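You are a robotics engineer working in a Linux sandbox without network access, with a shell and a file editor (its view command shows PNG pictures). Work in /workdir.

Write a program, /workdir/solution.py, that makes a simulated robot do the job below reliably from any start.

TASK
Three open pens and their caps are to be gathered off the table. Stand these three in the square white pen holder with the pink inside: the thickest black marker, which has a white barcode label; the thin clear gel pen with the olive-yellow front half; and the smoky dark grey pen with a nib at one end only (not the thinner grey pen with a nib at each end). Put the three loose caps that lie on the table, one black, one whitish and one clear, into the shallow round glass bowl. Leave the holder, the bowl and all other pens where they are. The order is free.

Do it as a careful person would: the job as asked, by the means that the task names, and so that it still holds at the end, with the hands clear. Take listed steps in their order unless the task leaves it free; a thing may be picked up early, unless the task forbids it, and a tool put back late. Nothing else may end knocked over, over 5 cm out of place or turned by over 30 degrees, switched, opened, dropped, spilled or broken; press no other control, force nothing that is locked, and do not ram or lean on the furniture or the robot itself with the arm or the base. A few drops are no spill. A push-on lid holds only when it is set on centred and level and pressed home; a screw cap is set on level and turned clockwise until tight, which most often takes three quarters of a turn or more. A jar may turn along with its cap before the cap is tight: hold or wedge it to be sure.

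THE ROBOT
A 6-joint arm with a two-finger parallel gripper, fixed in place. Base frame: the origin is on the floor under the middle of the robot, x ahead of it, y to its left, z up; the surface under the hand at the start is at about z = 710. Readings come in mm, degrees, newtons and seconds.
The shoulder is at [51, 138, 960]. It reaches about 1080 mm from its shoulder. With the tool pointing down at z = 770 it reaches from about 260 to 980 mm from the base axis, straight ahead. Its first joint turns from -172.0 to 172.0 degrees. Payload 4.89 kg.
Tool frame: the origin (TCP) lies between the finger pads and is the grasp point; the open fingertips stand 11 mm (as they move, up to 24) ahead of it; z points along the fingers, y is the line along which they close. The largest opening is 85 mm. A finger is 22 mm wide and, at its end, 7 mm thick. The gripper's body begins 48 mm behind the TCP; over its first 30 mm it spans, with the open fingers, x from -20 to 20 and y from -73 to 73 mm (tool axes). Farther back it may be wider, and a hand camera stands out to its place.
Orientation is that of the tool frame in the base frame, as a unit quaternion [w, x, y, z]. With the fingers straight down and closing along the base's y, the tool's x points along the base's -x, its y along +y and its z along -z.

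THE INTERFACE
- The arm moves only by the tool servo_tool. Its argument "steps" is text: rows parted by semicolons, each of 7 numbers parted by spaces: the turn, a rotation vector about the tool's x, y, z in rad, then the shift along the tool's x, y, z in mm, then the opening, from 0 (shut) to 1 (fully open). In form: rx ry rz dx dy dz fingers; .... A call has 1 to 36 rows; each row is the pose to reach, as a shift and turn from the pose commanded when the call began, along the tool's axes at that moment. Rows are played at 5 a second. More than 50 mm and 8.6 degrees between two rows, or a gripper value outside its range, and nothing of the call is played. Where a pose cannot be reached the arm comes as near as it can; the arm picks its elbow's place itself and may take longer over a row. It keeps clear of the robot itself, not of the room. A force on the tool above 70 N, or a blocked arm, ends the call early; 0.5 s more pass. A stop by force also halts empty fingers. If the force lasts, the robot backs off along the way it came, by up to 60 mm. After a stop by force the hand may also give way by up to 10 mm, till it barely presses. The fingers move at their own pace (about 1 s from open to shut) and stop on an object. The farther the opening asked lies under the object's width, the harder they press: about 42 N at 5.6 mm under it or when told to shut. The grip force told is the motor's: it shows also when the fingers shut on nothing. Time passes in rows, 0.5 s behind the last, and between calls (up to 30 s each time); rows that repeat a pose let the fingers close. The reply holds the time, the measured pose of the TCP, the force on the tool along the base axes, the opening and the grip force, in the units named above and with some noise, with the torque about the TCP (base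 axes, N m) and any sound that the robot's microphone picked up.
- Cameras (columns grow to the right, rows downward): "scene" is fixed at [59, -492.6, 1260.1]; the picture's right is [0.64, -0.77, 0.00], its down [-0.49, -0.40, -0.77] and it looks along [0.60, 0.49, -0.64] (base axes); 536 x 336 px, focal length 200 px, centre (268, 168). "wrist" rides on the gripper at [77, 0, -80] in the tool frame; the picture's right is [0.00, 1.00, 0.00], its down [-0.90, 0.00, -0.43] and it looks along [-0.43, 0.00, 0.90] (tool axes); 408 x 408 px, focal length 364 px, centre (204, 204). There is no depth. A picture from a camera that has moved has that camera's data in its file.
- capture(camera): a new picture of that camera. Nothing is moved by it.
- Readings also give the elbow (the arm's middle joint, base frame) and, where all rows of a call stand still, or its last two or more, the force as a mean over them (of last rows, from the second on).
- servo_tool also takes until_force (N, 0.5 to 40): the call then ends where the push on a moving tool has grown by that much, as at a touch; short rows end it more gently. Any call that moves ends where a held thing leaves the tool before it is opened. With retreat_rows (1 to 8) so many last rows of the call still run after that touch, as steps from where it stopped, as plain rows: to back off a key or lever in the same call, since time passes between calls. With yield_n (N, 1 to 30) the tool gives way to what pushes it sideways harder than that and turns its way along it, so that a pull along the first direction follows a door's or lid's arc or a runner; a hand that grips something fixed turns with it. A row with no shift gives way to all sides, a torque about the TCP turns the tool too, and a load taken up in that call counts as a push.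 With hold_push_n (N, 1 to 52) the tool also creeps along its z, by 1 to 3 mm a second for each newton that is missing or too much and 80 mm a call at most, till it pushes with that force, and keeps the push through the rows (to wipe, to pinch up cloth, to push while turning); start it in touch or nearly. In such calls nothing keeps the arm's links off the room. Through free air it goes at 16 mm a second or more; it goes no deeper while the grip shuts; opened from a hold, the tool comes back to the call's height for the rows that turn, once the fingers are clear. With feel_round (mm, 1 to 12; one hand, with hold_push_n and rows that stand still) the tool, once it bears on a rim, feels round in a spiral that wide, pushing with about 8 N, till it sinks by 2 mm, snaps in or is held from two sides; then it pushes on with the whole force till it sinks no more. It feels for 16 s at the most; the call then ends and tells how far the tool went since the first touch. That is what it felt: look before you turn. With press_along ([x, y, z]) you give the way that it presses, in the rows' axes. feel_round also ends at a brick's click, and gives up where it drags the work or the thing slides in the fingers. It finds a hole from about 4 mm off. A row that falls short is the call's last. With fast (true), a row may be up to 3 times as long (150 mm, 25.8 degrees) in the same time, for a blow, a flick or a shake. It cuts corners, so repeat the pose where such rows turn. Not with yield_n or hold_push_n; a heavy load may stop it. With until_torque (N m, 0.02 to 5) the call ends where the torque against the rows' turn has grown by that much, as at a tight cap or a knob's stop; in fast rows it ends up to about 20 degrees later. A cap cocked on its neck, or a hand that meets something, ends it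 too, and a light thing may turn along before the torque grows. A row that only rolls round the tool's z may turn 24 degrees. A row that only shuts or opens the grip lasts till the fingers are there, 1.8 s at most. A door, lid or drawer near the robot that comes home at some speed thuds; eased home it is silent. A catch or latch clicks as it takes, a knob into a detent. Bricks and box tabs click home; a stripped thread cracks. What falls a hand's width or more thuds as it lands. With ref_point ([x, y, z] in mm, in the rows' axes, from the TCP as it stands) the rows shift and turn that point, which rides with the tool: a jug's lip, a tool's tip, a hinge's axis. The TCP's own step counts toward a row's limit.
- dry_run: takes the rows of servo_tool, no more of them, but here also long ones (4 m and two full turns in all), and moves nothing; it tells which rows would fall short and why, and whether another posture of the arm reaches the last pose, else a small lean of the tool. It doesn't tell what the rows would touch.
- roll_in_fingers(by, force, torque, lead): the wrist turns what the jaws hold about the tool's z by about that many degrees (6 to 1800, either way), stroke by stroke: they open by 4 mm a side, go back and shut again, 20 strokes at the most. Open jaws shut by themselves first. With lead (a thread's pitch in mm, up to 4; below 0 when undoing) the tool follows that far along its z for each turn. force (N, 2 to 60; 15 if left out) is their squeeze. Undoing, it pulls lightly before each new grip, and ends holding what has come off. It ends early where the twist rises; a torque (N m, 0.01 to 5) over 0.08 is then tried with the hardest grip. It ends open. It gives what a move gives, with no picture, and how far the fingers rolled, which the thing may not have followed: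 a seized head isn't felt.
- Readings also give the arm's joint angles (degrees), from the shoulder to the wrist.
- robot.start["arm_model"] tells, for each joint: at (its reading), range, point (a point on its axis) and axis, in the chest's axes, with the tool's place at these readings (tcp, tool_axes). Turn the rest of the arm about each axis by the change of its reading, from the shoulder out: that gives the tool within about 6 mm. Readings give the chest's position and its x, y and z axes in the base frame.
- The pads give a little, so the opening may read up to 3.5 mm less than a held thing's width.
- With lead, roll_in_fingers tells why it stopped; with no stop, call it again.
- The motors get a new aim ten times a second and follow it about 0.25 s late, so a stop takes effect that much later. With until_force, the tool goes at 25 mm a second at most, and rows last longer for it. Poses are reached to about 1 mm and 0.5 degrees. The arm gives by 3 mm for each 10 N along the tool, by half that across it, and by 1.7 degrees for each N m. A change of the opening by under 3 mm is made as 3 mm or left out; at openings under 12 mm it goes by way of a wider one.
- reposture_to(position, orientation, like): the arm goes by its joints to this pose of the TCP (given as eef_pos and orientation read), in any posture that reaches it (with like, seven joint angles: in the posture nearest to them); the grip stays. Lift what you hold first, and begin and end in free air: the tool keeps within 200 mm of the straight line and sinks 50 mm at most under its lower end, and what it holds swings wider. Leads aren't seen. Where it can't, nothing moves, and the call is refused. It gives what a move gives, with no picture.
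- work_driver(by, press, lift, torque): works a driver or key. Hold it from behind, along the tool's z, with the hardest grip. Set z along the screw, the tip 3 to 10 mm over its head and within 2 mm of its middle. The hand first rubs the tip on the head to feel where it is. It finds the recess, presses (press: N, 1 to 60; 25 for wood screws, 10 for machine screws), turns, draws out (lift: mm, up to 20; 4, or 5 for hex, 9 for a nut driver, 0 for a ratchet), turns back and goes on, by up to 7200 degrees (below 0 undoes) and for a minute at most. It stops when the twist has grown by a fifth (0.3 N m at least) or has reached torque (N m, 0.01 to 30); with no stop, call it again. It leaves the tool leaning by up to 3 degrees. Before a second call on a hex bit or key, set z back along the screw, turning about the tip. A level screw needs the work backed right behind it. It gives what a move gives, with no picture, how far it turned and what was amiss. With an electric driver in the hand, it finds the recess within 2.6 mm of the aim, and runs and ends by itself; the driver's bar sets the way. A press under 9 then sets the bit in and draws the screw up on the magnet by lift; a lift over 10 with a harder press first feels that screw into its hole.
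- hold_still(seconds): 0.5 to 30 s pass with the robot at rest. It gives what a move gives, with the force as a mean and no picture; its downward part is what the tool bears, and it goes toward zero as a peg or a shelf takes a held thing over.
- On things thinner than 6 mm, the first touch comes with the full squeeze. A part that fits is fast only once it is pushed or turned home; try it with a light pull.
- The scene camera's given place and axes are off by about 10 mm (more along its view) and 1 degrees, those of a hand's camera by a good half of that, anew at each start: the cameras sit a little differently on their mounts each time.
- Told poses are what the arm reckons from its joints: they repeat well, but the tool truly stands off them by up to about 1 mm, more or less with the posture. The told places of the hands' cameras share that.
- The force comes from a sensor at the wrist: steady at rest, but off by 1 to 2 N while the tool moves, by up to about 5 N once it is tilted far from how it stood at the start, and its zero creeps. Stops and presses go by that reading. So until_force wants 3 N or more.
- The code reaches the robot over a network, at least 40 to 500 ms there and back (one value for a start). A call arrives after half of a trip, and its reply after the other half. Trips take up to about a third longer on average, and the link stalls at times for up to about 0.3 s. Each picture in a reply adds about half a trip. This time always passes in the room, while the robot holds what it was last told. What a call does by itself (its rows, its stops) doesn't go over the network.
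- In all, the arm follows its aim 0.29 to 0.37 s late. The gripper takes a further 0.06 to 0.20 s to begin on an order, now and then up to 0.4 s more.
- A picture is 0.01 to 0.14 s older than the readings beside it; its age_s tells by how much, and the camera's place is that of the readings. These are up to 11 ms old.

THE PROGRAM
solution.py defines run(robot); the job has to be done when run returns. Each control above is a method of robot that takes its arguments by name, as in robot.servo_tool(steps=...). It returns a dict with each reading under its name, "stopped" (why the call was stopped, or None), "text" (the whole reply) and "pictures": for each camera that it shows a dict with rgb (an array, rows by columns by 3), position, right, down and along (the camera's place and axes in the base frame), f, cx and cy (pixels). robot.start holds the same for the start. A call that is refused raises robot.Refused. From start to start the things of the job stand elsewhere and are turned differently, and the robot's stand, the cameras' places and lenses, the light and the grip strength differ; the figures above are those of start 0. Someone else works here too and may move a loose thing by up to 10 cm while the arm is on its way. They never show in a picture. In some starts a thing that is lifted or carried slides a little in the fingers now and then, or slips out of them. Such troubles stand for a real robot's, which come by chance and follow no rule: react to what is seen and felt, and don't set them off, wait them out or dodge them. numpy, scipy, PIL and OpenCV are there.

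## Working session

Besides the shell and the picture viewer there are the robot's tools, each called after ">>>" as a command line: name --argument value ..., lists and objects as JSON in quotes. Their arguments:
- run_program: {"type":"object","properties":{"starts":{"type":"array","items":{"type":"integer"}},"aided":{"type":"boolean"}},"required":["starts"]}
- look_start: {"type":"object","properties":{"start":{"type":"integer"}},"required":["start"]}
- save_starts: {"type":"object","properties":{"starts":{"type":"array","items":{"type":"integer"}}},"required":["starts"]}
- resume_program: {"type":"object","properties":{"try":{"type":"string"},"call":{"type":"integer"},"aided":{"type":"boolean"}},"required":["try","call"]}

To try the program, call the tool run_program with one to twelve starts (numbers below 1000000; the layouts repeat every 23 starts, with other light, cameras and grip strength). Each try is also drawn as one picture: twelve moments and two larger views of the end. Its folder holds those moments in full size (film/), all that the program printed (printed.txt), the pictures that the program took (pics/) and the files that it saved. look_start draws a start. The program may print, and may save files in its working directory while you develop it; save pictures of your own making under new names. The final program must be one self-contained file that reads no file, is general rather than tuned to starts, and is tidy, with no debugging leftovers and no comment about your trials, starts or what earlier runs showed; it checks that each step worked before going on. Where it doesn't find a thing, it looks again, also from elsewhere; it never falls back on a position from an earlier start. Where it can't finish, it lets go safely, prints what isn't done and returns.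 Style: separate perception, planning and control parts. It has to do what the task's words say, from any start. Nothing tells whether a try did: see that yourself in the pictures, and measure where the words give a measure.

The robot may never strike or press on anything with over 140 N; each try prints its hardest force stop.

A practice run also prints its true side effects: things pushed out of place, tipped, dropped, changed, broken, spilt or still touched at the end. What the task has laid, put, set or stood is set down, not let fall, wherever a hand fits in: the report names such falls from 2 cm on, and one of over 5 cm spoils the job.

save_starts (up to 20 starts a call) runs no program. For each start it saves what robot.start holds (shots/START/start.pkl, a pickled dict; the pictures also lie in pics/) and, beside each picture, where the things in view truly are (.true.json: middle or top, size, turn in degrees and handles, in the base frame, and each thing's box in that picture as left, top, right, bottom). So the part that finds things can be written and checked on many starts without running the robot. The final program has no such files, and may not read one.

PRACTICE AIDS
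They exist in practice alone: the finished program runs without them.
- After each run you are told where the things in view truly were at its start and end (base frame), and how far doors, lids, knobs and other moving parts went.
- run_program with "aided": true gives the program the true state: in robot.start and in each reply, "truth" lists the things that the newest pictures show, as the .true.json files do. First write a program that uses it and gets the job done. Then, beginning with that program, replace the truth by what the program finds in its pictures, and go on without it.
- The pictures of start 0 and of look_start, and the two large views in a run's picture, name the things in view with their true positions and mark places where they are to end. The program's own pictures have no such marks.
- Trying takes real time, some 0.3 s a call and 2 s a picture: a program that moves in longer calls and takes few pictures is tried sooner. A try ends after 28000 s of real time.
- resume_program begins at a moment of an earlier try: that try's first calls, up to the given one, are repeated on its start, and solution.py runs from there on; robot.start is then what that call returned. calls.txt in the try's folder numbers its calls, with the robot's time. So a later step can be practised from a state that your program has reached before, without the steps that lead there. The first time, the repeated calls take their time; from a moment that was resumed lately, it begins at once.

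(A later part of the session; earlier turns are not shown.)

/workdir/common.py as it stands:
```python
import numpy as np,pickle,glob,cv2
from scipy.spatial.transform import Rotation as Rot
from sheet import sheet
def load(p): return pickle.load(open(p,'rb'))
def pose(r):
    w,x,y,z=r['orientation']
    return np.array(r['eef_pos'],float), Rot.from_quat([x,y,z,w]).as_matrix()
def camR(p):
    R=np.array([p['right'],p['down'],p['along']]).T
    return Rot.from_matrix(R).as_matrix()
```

```bash
cd /workdir && ls runs runs/007_start0 && cat lp.py && cat cover.py && head -c 6000 runs/007_start0/dev.txt
```

```text
runs:
003_start0
004_start0
005_start1
005_start11
005_start14
005_start16
005_start2
005_start5
005_start8
005_start9
006_start12
006_start17
006_start22
006_start3
006_start6
007_start0

runs/007_start0:
calls.txt
cam.pkl
dev.txt
film
film.png
log.pkl
pics
printed.txt
solution.py
import sys
from common import *
L=load(f'runs/{sys.argv[1]}/log.pkl'); idx=[int(x) for x in sys.argv[2].split(',')]
sheet([np.clip(L[i][1]['pictures']['wrist']['rgb']*max(1,130/np.median(L[i][1]['pictures']['wrist']['rgb'])),0,255).astype('u1') for i in idx],'v/a.png',min(4,len(idx)),int(sys.argv[3]) if len(sys.argv)>3 else 340,[f'{i} '+'/'.join(L[i][0].split('/')[1:3]) for i in idx])
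from common import *
import P
cam=P.Camera(np.array([77,0,-80.]),np.array([[0,1,0],[-.902,0,-.431],[-.431,0,.902]]).T,np.ones(6)*1e-9)
def view(pose):
    R=pose.axes@cam.axes
    return P.View(dict(rgb=np.zeros((408,408,3),'u1'),f=364,cx=204,cy=204,position=pose.place_of(cam.place),right=R[:,0],down=R[:,1],along=R[:,2]),cam)
G=np.array([(x,y,715.) for x in range(150,1050,20) for y in range(-900,500,20)]); r=np.hypot(*G[:,:2].T); az=np.degrees(np.arctan2(G[:,1],G[:,0]))
k=(r>380)&(r<1000)&(az>-72)&(az<30); G=G[k]
def cov(poses):
    ok=np.zeros((len(G),4),bool)
    for p in poses:
        v=view(p); m=cv2.erode(v.unhidden,np.ones((9,9)),borderValue=0)
        for j,a in enumerate((0,45,90,135)):
            ok[:,j]|=v.sample(m,G[:,None]+np.linspace(-72,72,5)[:,None]*P.heading(a)).min(1)>0
    return ok
if __name__=='__main__':
  for dist,pitch,rings in [(480,-10,((480, (20, -22, -64)), (800, (-59, -27, 5)))),
    (500,-5,((540,(20,-8,-36,-64)),(900,(-62,-41,-20,1,22)))),(500,-5,((580,(18,-8,-34,-60)),(900,(-62,-41,-20,1,22)))),
    (520,-5,((580,(18,-8,-34,-60)),(920,(-60,-34,-8,18)))),(520,-10,((570,(18,-8,-34,-60)),(880,(-60,-34,-8,18)))),(480,-5,((580,(18,-8,-34,-60)),(900,(-60,-34,-8,18))))]:
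    T=[P.at_height(R*P.heading(a),0) for R,A in rings for a in A]; ps=[P.viewpoint(cam,t,dist,P.bearing(t),pitch) for t in T]
    ok=cov(ps); print(dist,pitch,rings,ok.mean().round(3),[np.round([np.hypot(*p.place_of((0,0,0))[:2]),p.place_of((0,0,0))[2]]) for p in (ps[0],ps[-1])])
1 calibrate/survey/look_from/travel/move 2.9 [389.1, 140.9, 1081.0] 85.0 [0.5, 0.8, 0.2] -16.7 
2 calibrate/survey/look_from/look/picture PIC 0
   truth thick black marker ([582.0, -97.0, 718.0], -97.0, 90)
   truth pen holder ([857.0, -121.0, 761.0], 6.0, 0)
   truth thick marker cap ([592.0, -388.0, 717.0], -125.0, 91)
   truth frosted glass bowl ([262.0, -325.0, 730.0], 160.0, 0)
   truth grey rollerball pen ([584.0, -35.0, 715.0], -92.0, 90)
   truth rollerball cap ([554.0, -392.0, 715.0], 12.0, 90)
   truth olive gel pen ([583.0, -71.0, 714.0], -94.0, 90)
   truth sponge ([520.0, 240.0, 726.0], None, None)
3 calibrate/survey/look_from/travel/move 6.5 [383.3, -155.2, 1082.1] 85.0 [0.5, 0.2, -0.6] -22.1 
4 calibrate/survey/look_from/look/picture PIC 1
   truth olive gel pen cap ([700.0, -436.0, 714.0], 81.0, 90)
   truth broad pen nib ([526.0, -134.0, 714.0], None, None)
   truth short grey twin marker cap ([510.0, -277.0, 721.0], 92.0, 90)
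   truth white gel pen ([536.0, -244.0, 714.0], -90.0, 90)
   truth long double marker cap ([552.0, -117.0, 716.0], 81.0, 90)
   truth short red twin marker cap ([508.0, -270.0, 714.0], 92.0, 90)
   truth frosted gel pen ([550.0, -220.0, 714.0], -97.0, 90)
   truth blue gel pen ([540.0, -286.0, 719.0], -89.0, 91)
   truth short fine liner cap ([506.0, -299.0, 714.0], 90.0, 90)
5 calibrate/survey/look_from/travel/move 10.1 [181.5, -372.8, 1080.5] 85.0 [-0.3, 0.4, 0.6] -24.8 
6 calibrate/survey/look_from/look/picture PIC 2
7 calibrate/survey/look_from/travel/move 14.0 [377.7, -629.5, 1080.8] 85.0 [0.2, 1.2, 0.0] -14.1 
8 calibrate/survey/look_from/look/picture PIC 3
9 calibrate/survey/look_from/travel/move 18.4 [653.0, -333.1, 1079.1] 85.0 [-1.0, 0.6, -0.1] -12.6 
10 calibrate/survey/look_from/look/picture PIC 4
   truth long grey twin marker cap ([613.0, -273.0, 722.0], -88.0, 90)
   truth long black twin marker cap ([612.0, -319.0, 714.0], -90.0, 90)
   truth blue gel pen cap ([600.0, -285.0, 719.0], -89.0, 91)
   truth long fine liner cap ([611.0, -300.0, 715.0], -90.0, 90)
   truth black gel pen cap ([605.0, -309.0, 715.0], -90.0, 90)
   truth long red twin marker cap ([612.0, -266.0, 715.0], -88.0, 90)
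   truth red gel pen cap ([598.0, -278.0, 714.0], -88.0, 90)
   truth grey twin marker ([574.0, -274.0, 721.0], -88.0, 90)
11 calibrate/survey/look_from/travel/move 22.8 [731.1, 63.9, 1081.1] 85.0 [-0.6, 0.0, 0.4] -10.2 
12 calibrate/survey/look_from/look/picture PIC 5
   truth album cover ([855.0, 192.0, 748.0], None, None)
   truth photo album ([855.0, 194.0, 734.0], -91.0, 0)
   truth black brush pen ([623.0, -116.0, 715.0], -98.0, 90)
   truth black double marker ([617.0, -128.0, 715.0], -99.0, 90)
   truth peach gel pen ([596.0, -135.0, 715.0], -99.0, 90)
   truth dried-out brown marker ([637.0, 296.0, 717.0], -90.0, 90)
   truth grey twin-tip pen ([587.0, -145.0, 714.0], -100.0, 90)
   truth black sign pen ([607.0, -161.0, 715.0], -99.0, 90)
    find_sticks smoky grey pen [([700.4, 356.5], 267.1, 0.01), ([680.7, 338.7], 21.1, 0.01)]
    find_sticks olive gel pen [([475.6, 276.6], 260.1, 0.19), ([658.6, 291.0], 15.0, 0.18)]
    find_sticks smoky grey pen [([599.8, -157.8], 172.9, 0.07), ([565.7, -147.3], 160.3, 0.05)]
    find_sticks olive gel pen [([537.0, -124.6], 0.9, 0.13), ([592.6, -126.1], 178.4, 0.09)]
    find_sticks smoky grey pen [([84.6, -258.3], 174.2, 0.19)]
    find_sticks olive gel pen [([153.9, -296.7], 86.2, 0.07), ([170.0, -245.2], 232.8, 0.06)]
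    find_sticks smoky grey pen [([528.3, -777.7], 176.5, 0.07), ([542.0, -778.7], 355.8, 0.07)]
    find_sticks olive gel pen []
    find_sticks smoky grey pen [([609.7, -152.0], 346.7, 0.05), ([622.3, -113.8], 176.1, 0.05)]
    find_sticks olive gel pen [([644.2, -70.0], 176.2, 0.12), ([580.6, -65.6], 355.8, 0.07)]
    find_sticks smoky grey pen [([1055.4, 8.4], 92.3, 0.14), ([1056.2, 136.8], 92.5, 0.11)]
    find_sticks olive gel pen [([554.7, 207.1], 80.4, 0.24), ([948.0, 45.5], 6.0, 0.22)]
13 calibrate/look_from/travel/move 30.1 [505.6, 234.4, 900.8] 85.0 [0.1, -0.4, -0.4] -11.3 
14 calibrate/look_from/travel/move 31.6 [504.8, 233.8, 864.8] 85.0 [0.3, 0.5, -0.1] -11.1 
15 calibrate/look_from/look/picture PIC 6
   truth second album page ([855.0, 189.0, 741.0], None, None)
   truth third album page ([855.0, 187.0, 739.0], None, None)
16 calibrate/look_from/travel/move 33.2 [504.9, 234.1, 899.0] 85.0 [-0.2, 0.3, -0.8] -11.1 
17 calibrate/look_from/travel/move 35.1 [540.8, 151.7, 899.3] 85.0 [0.7, 0.6, -0.2] -21.2 
18 calibrate/look_from/travel/move 36.6 [540.6, 151.9, 865.1] 85.0 [0.2, 0.0, 0.3] -21.4 
19 calibrate/look_from/look/picture PIC 7
20 calibrate/look_from/travel/move 38.2 [541.3, 152.3, 898.9] 85.0 [-0.7, 0.0, -0.2] -21.3 
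21 calibrate/look_from/travel/move 42.8 [539.1, 121.9, 881.3] 85.0 [0.0, 0.4, 0.6] -109.5 
22 calibrate/look_from/look/picture PIC 8
   truth left table drawer ([341.0, -120.0, 612.0], None, None)
23 calibrate/look_from/travel/move 50.2 [525.7, 172.0, 937.7] 85.0 [-0.4, 0.5, -0.3] 31.2 
24 calibrate/look_from/look/picture PIC 9
25 calibrate/look_from/travel/move 54.2 [580.6, 265.0, 869.9] 85.0 [-0.3, -0.3, 0.6] 97.6 
26 calibrate/look_from/look/picture PIC 10
27 calibrate/look_from/travel/move 59.2 [507.7, 221.7, 897.1] 85.0 [0.9, 1.0, 0.2] 159.3 
28 calibrate/look_from/travel/move 60.7 [508.1, 221.8, 865.8] 85.0 [0.7, 0.7, 0.2] 159.9 
29 calibrate/look_from/look/picture PIC 11
    calibrated [-0.73  3.2   4.29 -0.21 -0.1  -0.14]
    find_holders  []
    find_holders  []
    find_holders  []
    find_holders  []
    find_holders  []
    find_holders  [([843.1, -133.2], -29.1, 0.67)]
30 find_holder/search/check_holder/look_at/look_from/travel/move 63.4 [508.1, 222.0, 896.8] 85.0 [1.2, 0.4, -0.2] 159.9 
31 find_holder/search/check_holder/look_at/look_from/travel/move 69.9 [835.2, -78.1, 939.1] 85.0 [-0.5, 1.1, 0.3] 12.9 
32 find_holder/search/check_holder/look_at/look_from/look/picture PIC 12
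   truth pen button ([823.0, -200.0, 714.0], None, None)
   tr
```

View /workdir/start0/pics/000_wrist.png

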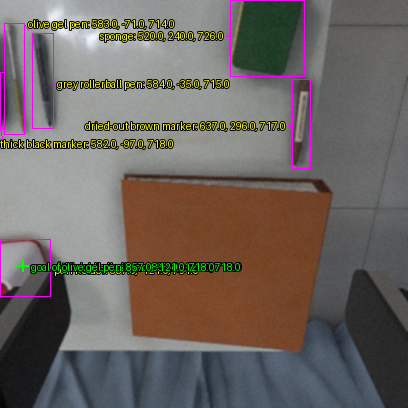

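View /workdir/start0/pics/000_scene.png

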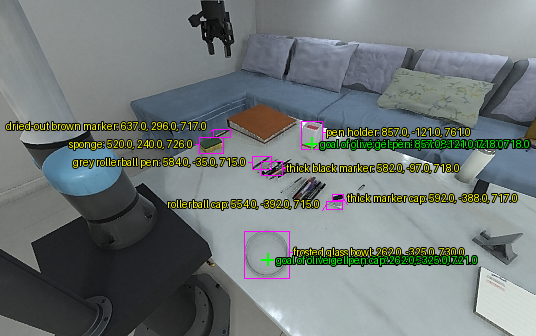

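```bash
cd /workdir && grep -n "PIC" runs/007_start0/dev.txt | sed 's/look_from.look.picture//; s/look.picture//' | awk '{print $2,$3,$4}' | head -70; cat runs/007_start0/printed.txt | head -30
```

```text
calibrate/survey/ PIC 0
calibrate/survey/ PIC 1
calibrate/survey/ PIC 2
calibrate/survey/ PIC 3
calibrate/survey/ PIC 4
calibrate/survey/ PIC 5
calibrate/ PIC 6
calibrate/ PIC 7
calibrate/ PIC 8
calibrate/ PIC 9
calibrate/ PIC 10
calibrate/ PIC 11
find_holder/search/check_holder/look_at/ PIC 12
find_bowl/search/check_bowl/ PIC 13
gather/find_stick/search/confirm/look_at/ PIC 14
gather/pick/hover/ PIC 15
gather/stand/check_holder/look_at/ PIC 16
gather/stand/ PIC 17
gather/stand/look_at/ PIC 18
gather/find_stick/search/confirm/look_at/ PIC 19
gather/pick/hover/ PIC 20
gather/stand/check_holder/look_at/ PIC 21
gather/stand/ PIC 22
gather/stand/look_at/ PIC 23
gather/find_stick/search/confirm/look_at/ PIC 24
gather/pick/hover/ PIC 25
gather/lay/check_bowl/ PIC 26
gather/lay/find_bowl/search/sources/around/look_at/ PIC 27
gather/lay/find_bowl/search/sources/around/look_at/ PIC 28
gather/lay/find_bowl/search/check_bowl/ PIC 29
gather/lay/find_bowl/search/sources/survey/ PIC 30
gather/lay/find_bowl/search/sources/survey/ PIC 31
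gather/lay/find_bowl/search/sources/survey/ PIC 32
gather/find_stick/search/sources/around/look_at/ PIC 33
gather/find_stick/search/sources/around/look_at/ PIC 34
gather/find_stick/search/confirm/look_at/ PIC 35
gather/find_stick/search/confirm/look_at/ PIC 36
gather/find_stick/search/confirm/look_at/ PIC 37
gather/find_stick/search/confirm/look_at/ PIC 38
gather/find_stick/search/confirm/look_at/ PIC 39
gather/find_stick/search/sources/survey/ PIC 40
gather/find_stick/search/sources/survey/ PIC 41
gather/find_stick/search/sources/survey/ PIC 42
gather/find_stick/search/sources/around/look_at/ PIC 43
gather/find_stick/search/sources/around/look_at/ PIC 44
gather/find_stick/search/confirm/look_at/ PIC 45
gather/find_stick/search/confirm/look_at/ PIC 46
gather/find_stick/search/confirm/look_at/ PIC 47
gather/find_stick/search/confirm/look_at/ PIC 48
gather/find_stick/search/sources/survey/ PIC 49
gather/find_stick/search/sources/survey/ PIC 50
gather/find_stick/search/sources/survey/ PIC 51
gather/find_stick/search/sources/around/look_at/ PIC 52
gather/find_stick/search/sources/around/look_at/ PIC 53
gather/find_stick/search/confirm/look_at/ PIC 54
gather/find_stick/search/confirm/look_at/ PIC 55
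gather/find_stick/search/sources/survey/ PIC 56
gather/find_stick/search/sources/survey/ PIC 57
gather/find_stick/search/sources/survey/ PIC 58
gather/find_stick/search/sources/around/look_at/ PIC 59
gather/find_stick/search/sources/around/look_at/ PIC 60
gather/find_stick/search/confirm/look_at/ PIC 61
gather/find_stick/search/confirm/look_at/ PIC 62
gather/find_stick/search/confirm/look_at/ PIC 63
gather/find_stick/search/confirm/look_at/ PIC 64
gather/find_stick/search/confirm/look_at/ PIC 65
gather/find_stick/search/sources/survey/ PIC 66
gather/find_stick/search/sources/survey/ PIC 67
gather/find_stick/search/sources/survey/ PIC 68
gather/find_stick/search/sources/around/look_at/ PIC 69
smoky grey pen: a pose is out of reach
smoky grey pen: a pose is out of reach
smoky grey pen: a pose is out of reach
smoky grey pen: a pose is out of reach
smoky grey pen: a pose is out of reach
smoky grey pen: a pose is out of reach
black cap: a pose is out of reach
black cap: a pose is out of reach
black cap: a pose is out of reach
black cap: a pose is out of reach
black cap: a pose is out of reach
black cap: a pose is out of reach
whitish cap: a pose is out of reach
whitish cap: a pose is out of reach
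whitish cap: a pose is out of reach
whitish cap: a pose is out of reach
whitish cap: a pose is out of reach
whitish cap: a pose is out of reach
clear cap: a pose is out of reach
clear cap: a pose is out of reach
clear cap: a pose is out of reach
clear cap: a pose is out of reach
clear cap: a pose is out of reach
clear cap: a pose is out of reach
Not done: smoky grey pen, black cap, whitish cap, clear cap
```

View /workdir/runs/007_start0/film.png

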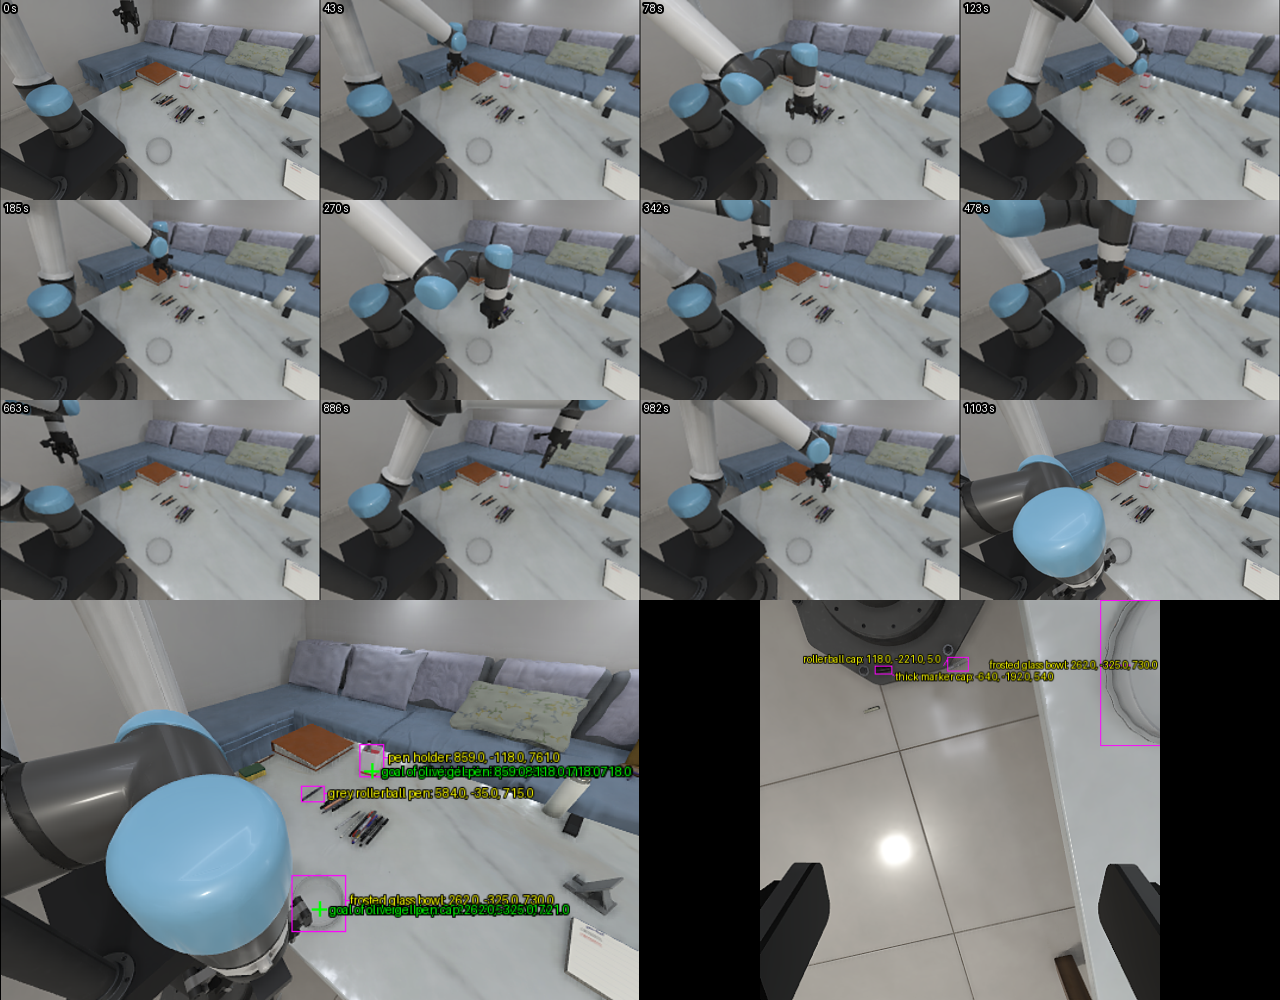

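```bash
cd /workdir && export OMP_NUM_THREADS=1 OPENBLAS_NUM_THREADS=1 && python3 lp.py 007_start0 12,13,14,15,16,17,18,20,21,22,23,26 320
```

```text
(no output)
```

View /workdir/v/a.png

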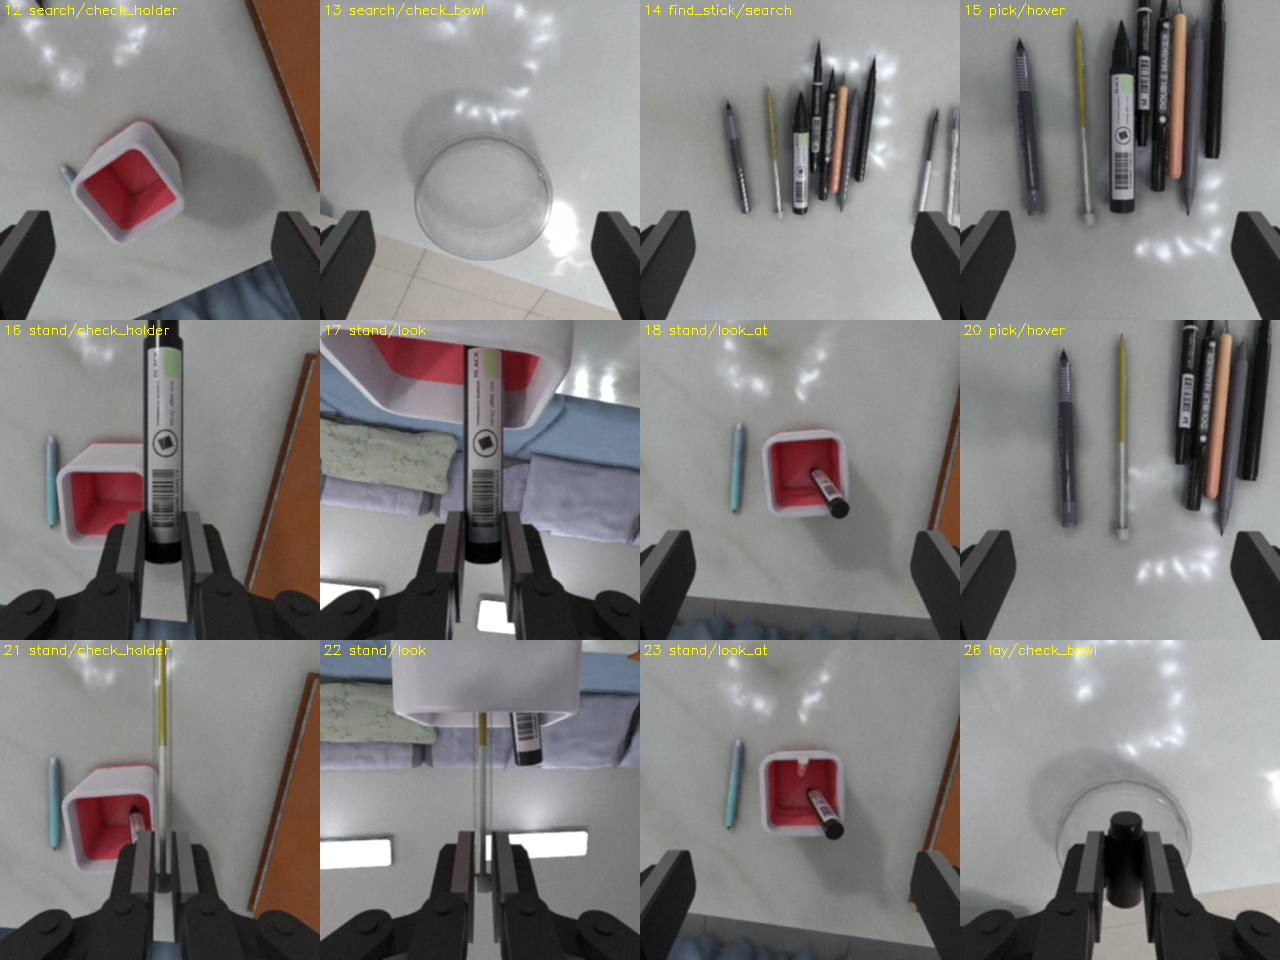

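```bash
cd /workdir && grep -rh -i -m3 "fall short\|dry" runs/003_start0/printed.txt runs/004_start0/printed.txt runs/005_start1/printed.txt | cut -c1-400 | head; grep -n "dry_run" -r *.py runs/00[34]*/solution.py | head -5; grep -n "stand\|pick" runs/007_start0/dev.txt | head -40 | cut -c1-170; grep "truth.*\(thick black\|pen holder\|olive gel pen \)" runs/007_start0/dev.txt | head -20
```

```text
would fall short: row 1, 2 (row 1: joint 3 at its end (1 is at the shoulder); short by 80.0 mm and 0.0 degrees; no clear posture reaches the last pose from here)
runs/003_start0/solution.py:48:    print(robot.dry_run(steps='0 0 0 -600 0 0 1; 0 0 0 -700 0 0 1')['text'])
115:37 gather/pick/hover/look_from/travel/move 90.0 [524.0, -90.1, 897.8] 85.0 [1.0, -0.2, 0.3] 156.7 
116:38 gather/pick/hover/look_from/travel/move 91.9 [524.6, -90.4, 801.6] 85.0 [1.3, -0.3, 0.9] 156.6 
117:39 gather/pick/hover/look_from/look/picture PIC 15
119:40 gather/pick/move 95.7 [524.7, -90.5, 760.4] 20.3 [1.3, 0.8, 0.1] 156.1 
120:41 gather/pick/move 97.2 [523.9, -91.2, 758.0] 20.3 [0.9, 0.9, 0.2] 155.9 
121:42 gather/pick/feel 100.4 [524.4, -90.5, 737.0] 20.3 [0.5, -0.2, 0.4] 156.0 stopped in row 13: the force on the tool changed by as much as was asked; the commanded po
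122:43 gather/pick/move 101.9 [524.6, -90.5, 739.1] 20.3 [1.2, 0.8, -0.1] 156.1 
123:44 gather/pick/grip/set_fingers 103.4 [524.6, -90.5, 739.1] 16.4 [1.1, 0.2, -0.3] 156.1 
124:45 gather/pick/move 105.9 [523.9, -90.3, 791.6] 16.4 [2.3, 0.4, 0.1] 156.0 
125:46 gather/stand/check_holder/look_at/look_from/travel/move 107.8 [523.9, -90.2, 897.0] 16.4 [1.4, 0.5, -0.1] 156.0 
126:47 gather/stand/check_holder/look_at/look_from/travel/move 115.7 [811.5, -81.4, 938.3] 16.4 [-0.3, 0.6, -0.4] -16.2 
127:48 gather/stand/check_holder/look_at/look_from/travel/move 117.6 [818.8, -79.3, 938.8] 16.4 [0.2, 0.2, 0.2] -21.0 
128:49 gather/stand/check_holder/look_at/look_from/look/picture PIC 16
131:50 gather/stand/move 123.0 [857.0, -100.3, 979.5] 16.4 [2.0, 0.2, 0.8] -21.5 
132:51 gather/stand/feel 128.3 [856.7, -99.6, 873.6] 16.4 [1.9, 0.5, 1.4] -22.0 
133:52 gather/stand/look/picture PIC 17
136:53 gather/stand/feel 132.2 [856.5, -99.3, 836.0] 16.4 [1.9, 0.5, 3.0] -21.0 stopped in row 15: the force on the tool changed by as much as was asked; the commanded po
137:54 gather/stand/release/set_fingers 133.5 [856.5, -99.3, 835.9] 21.3 [2.1, -0.4, 1.8] -21.0 
138:55 gather/stand/move 136.6 [818.4, -100.1, 869.2] 21.3 [2.7, 0.4, 1.4] -22.0 
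139:56 gather/stand/move 138.1 [817.1, -100.0, 907.5] 21.3 [2.4, 0.5, 0.7] -22.0 
140:57 gather/stand/look_at/look_from/travel/move 142.4 [864.1, -122.7, 969.5] 84.7 [0.3, 0.3, 0.1] -21.6 
141:58 gather/stand/look_at/look_from/look/picture PIC 18
215:79 gather/pick/hover/look_from/travel/move 187.6 [523.3, -66.5, 897.8] 84.7 [0.1, 0.4, 0.0] 155.7 
216:80 gather/pick/hover/look_from/travel/move 189.5 [524.6, -67.6, 801.4] 84.7 [1.6, 0.7, 0.5] 155.7 
217:81 gather/pick/hover/look_from/look/picture PIC 20
219:82 gather/pick/move 192.6 [522.7, -68.2, 760.6] 12.9 [1.4, 0.3, 1.4] 154.9 
220:83 gather/pick/move 194.1 [523.9, -67.4, 758.6] 12.9 [1.2, -0.2, 0.6] 155.1 
221:84 gather/pick/feel 197.4 [524.3, -68.1, 737.0] 12.9 [0.8, -0.2, 1.4] 155.1 stopped in row 14: the force on the tool changed by as much as was asked; the commanded po
222:85 gather/pick/move 198.9 [524.4, -68.0, 737.9] 12.9 [1.4, 0.3, 0.2] 155.7 
223:86 gather/pick/grip/set_fingers 200.4 [524.3, -68.1, 737.9] 8.0 [0.4, 0.2, 0.4] 155.6 
224:87 gather/pick/move 202.9 [523.1, -67.7, 791.4] 8.0 [1.4, 0.5, 0.4] 154.9 
225:88 gather/stand/check_holder/look_at/look_from/travel/move 204.8 [523.6, -67.7, 897.1] 8.0 [0.3, 0.2, 0.0] 155.0 
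226:89 gather/stand/check_holder/look_at/look_from/travel/move 212.8 [815.0, -81.8, 937.7] 8.0 [-0.2, 2.0, 0.3] -17.7 
227:90 gather/stand/check_holder/look_at/look_from/travel/move 214.5 [819.6, -81.5, 937.9] 8.0 [-0.5, 0.4, 0.8] -20.5 
228:91 gather/stand/check_holder/look_at/look_from/look/picture PIC 21
231:92 gather/stand/move 220.3 [806.6, -126.1, 980.6] 8.0 [2.3, 1.0, 2.0] -12.9 
232:93 gather/stand/feel 225.6 [806.4, -127.5, 875.1] 8.0 [2.2, 0.6, 1.8] -12.9 
233:94 gather/stand/look/picture PIC 22
236:95 gather/stand/feel 229.4 [806.1, -127.1, 835.8] 8.0 [3.1, 1.1, 2.8] -12.8 stopped in row 16: the force on the tool changed by as much as was asked; the commanded po
237:96 gather/stand/release/set_fingers 230.7 [806.0, -127.1, 835.8] 12.9 [2.8, 1.4, 1.8] -12.8 
   truth thick black marker ([582.0, -97.0, 718.0], -97.0, 90)
   truth pen holder ([857.0, -121.0, 761.0], 6.0, 0)
   truth olive gel pen ([583.0, -71.0, 714.0], -94.0, 90)
   truth olive gel pen cap ([700.0, -436.0, 714.0], 81.0, 90)
   truth thick black marker ([769.0, -85.0, 902.0], 96.0, 106)
   truth thick black marker ([870.0, -106.0, 813.0], 96.0, 169)
   truth thick black marker ([872.0, -99.0, 774.0], 107.0, 167)
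   truth pen holder ([859.0, -118.0, 761.0], 10.0, 0)
   truth olive gel pen ([770.0, -87.0, 898.0], 96.0, 107)
   truth olive gel pen ([839.0, -123.0, 821.0], 99.0, 171)
   truth olive gel pen ([837.0, -122.0, 781.0], 98.0, 169)
   truth olive gel pen cap ([334.0, -342.0, 854.0], -105.0, 90)
   truth olive gel pen cap ([226.0, -285.0, 1012.0], 51.0, 100)
   truth olive gel pen cap ([287.0, -272.0, 1012.0], -19.0, 100)
   truth olive gel pen cap ([294.0, -261.0, 853.0], -28.0, 90)
   truth olive gel pen cap ([228.0, 301.0, 984.0], 119.0, 100)
   truth olive gel pen cap ([377.0, 21.0, 983.0], 70.0, 100)
   truth olive gel pen cap ([279.0, -252.0, 984.0], 24.0, 100)
```

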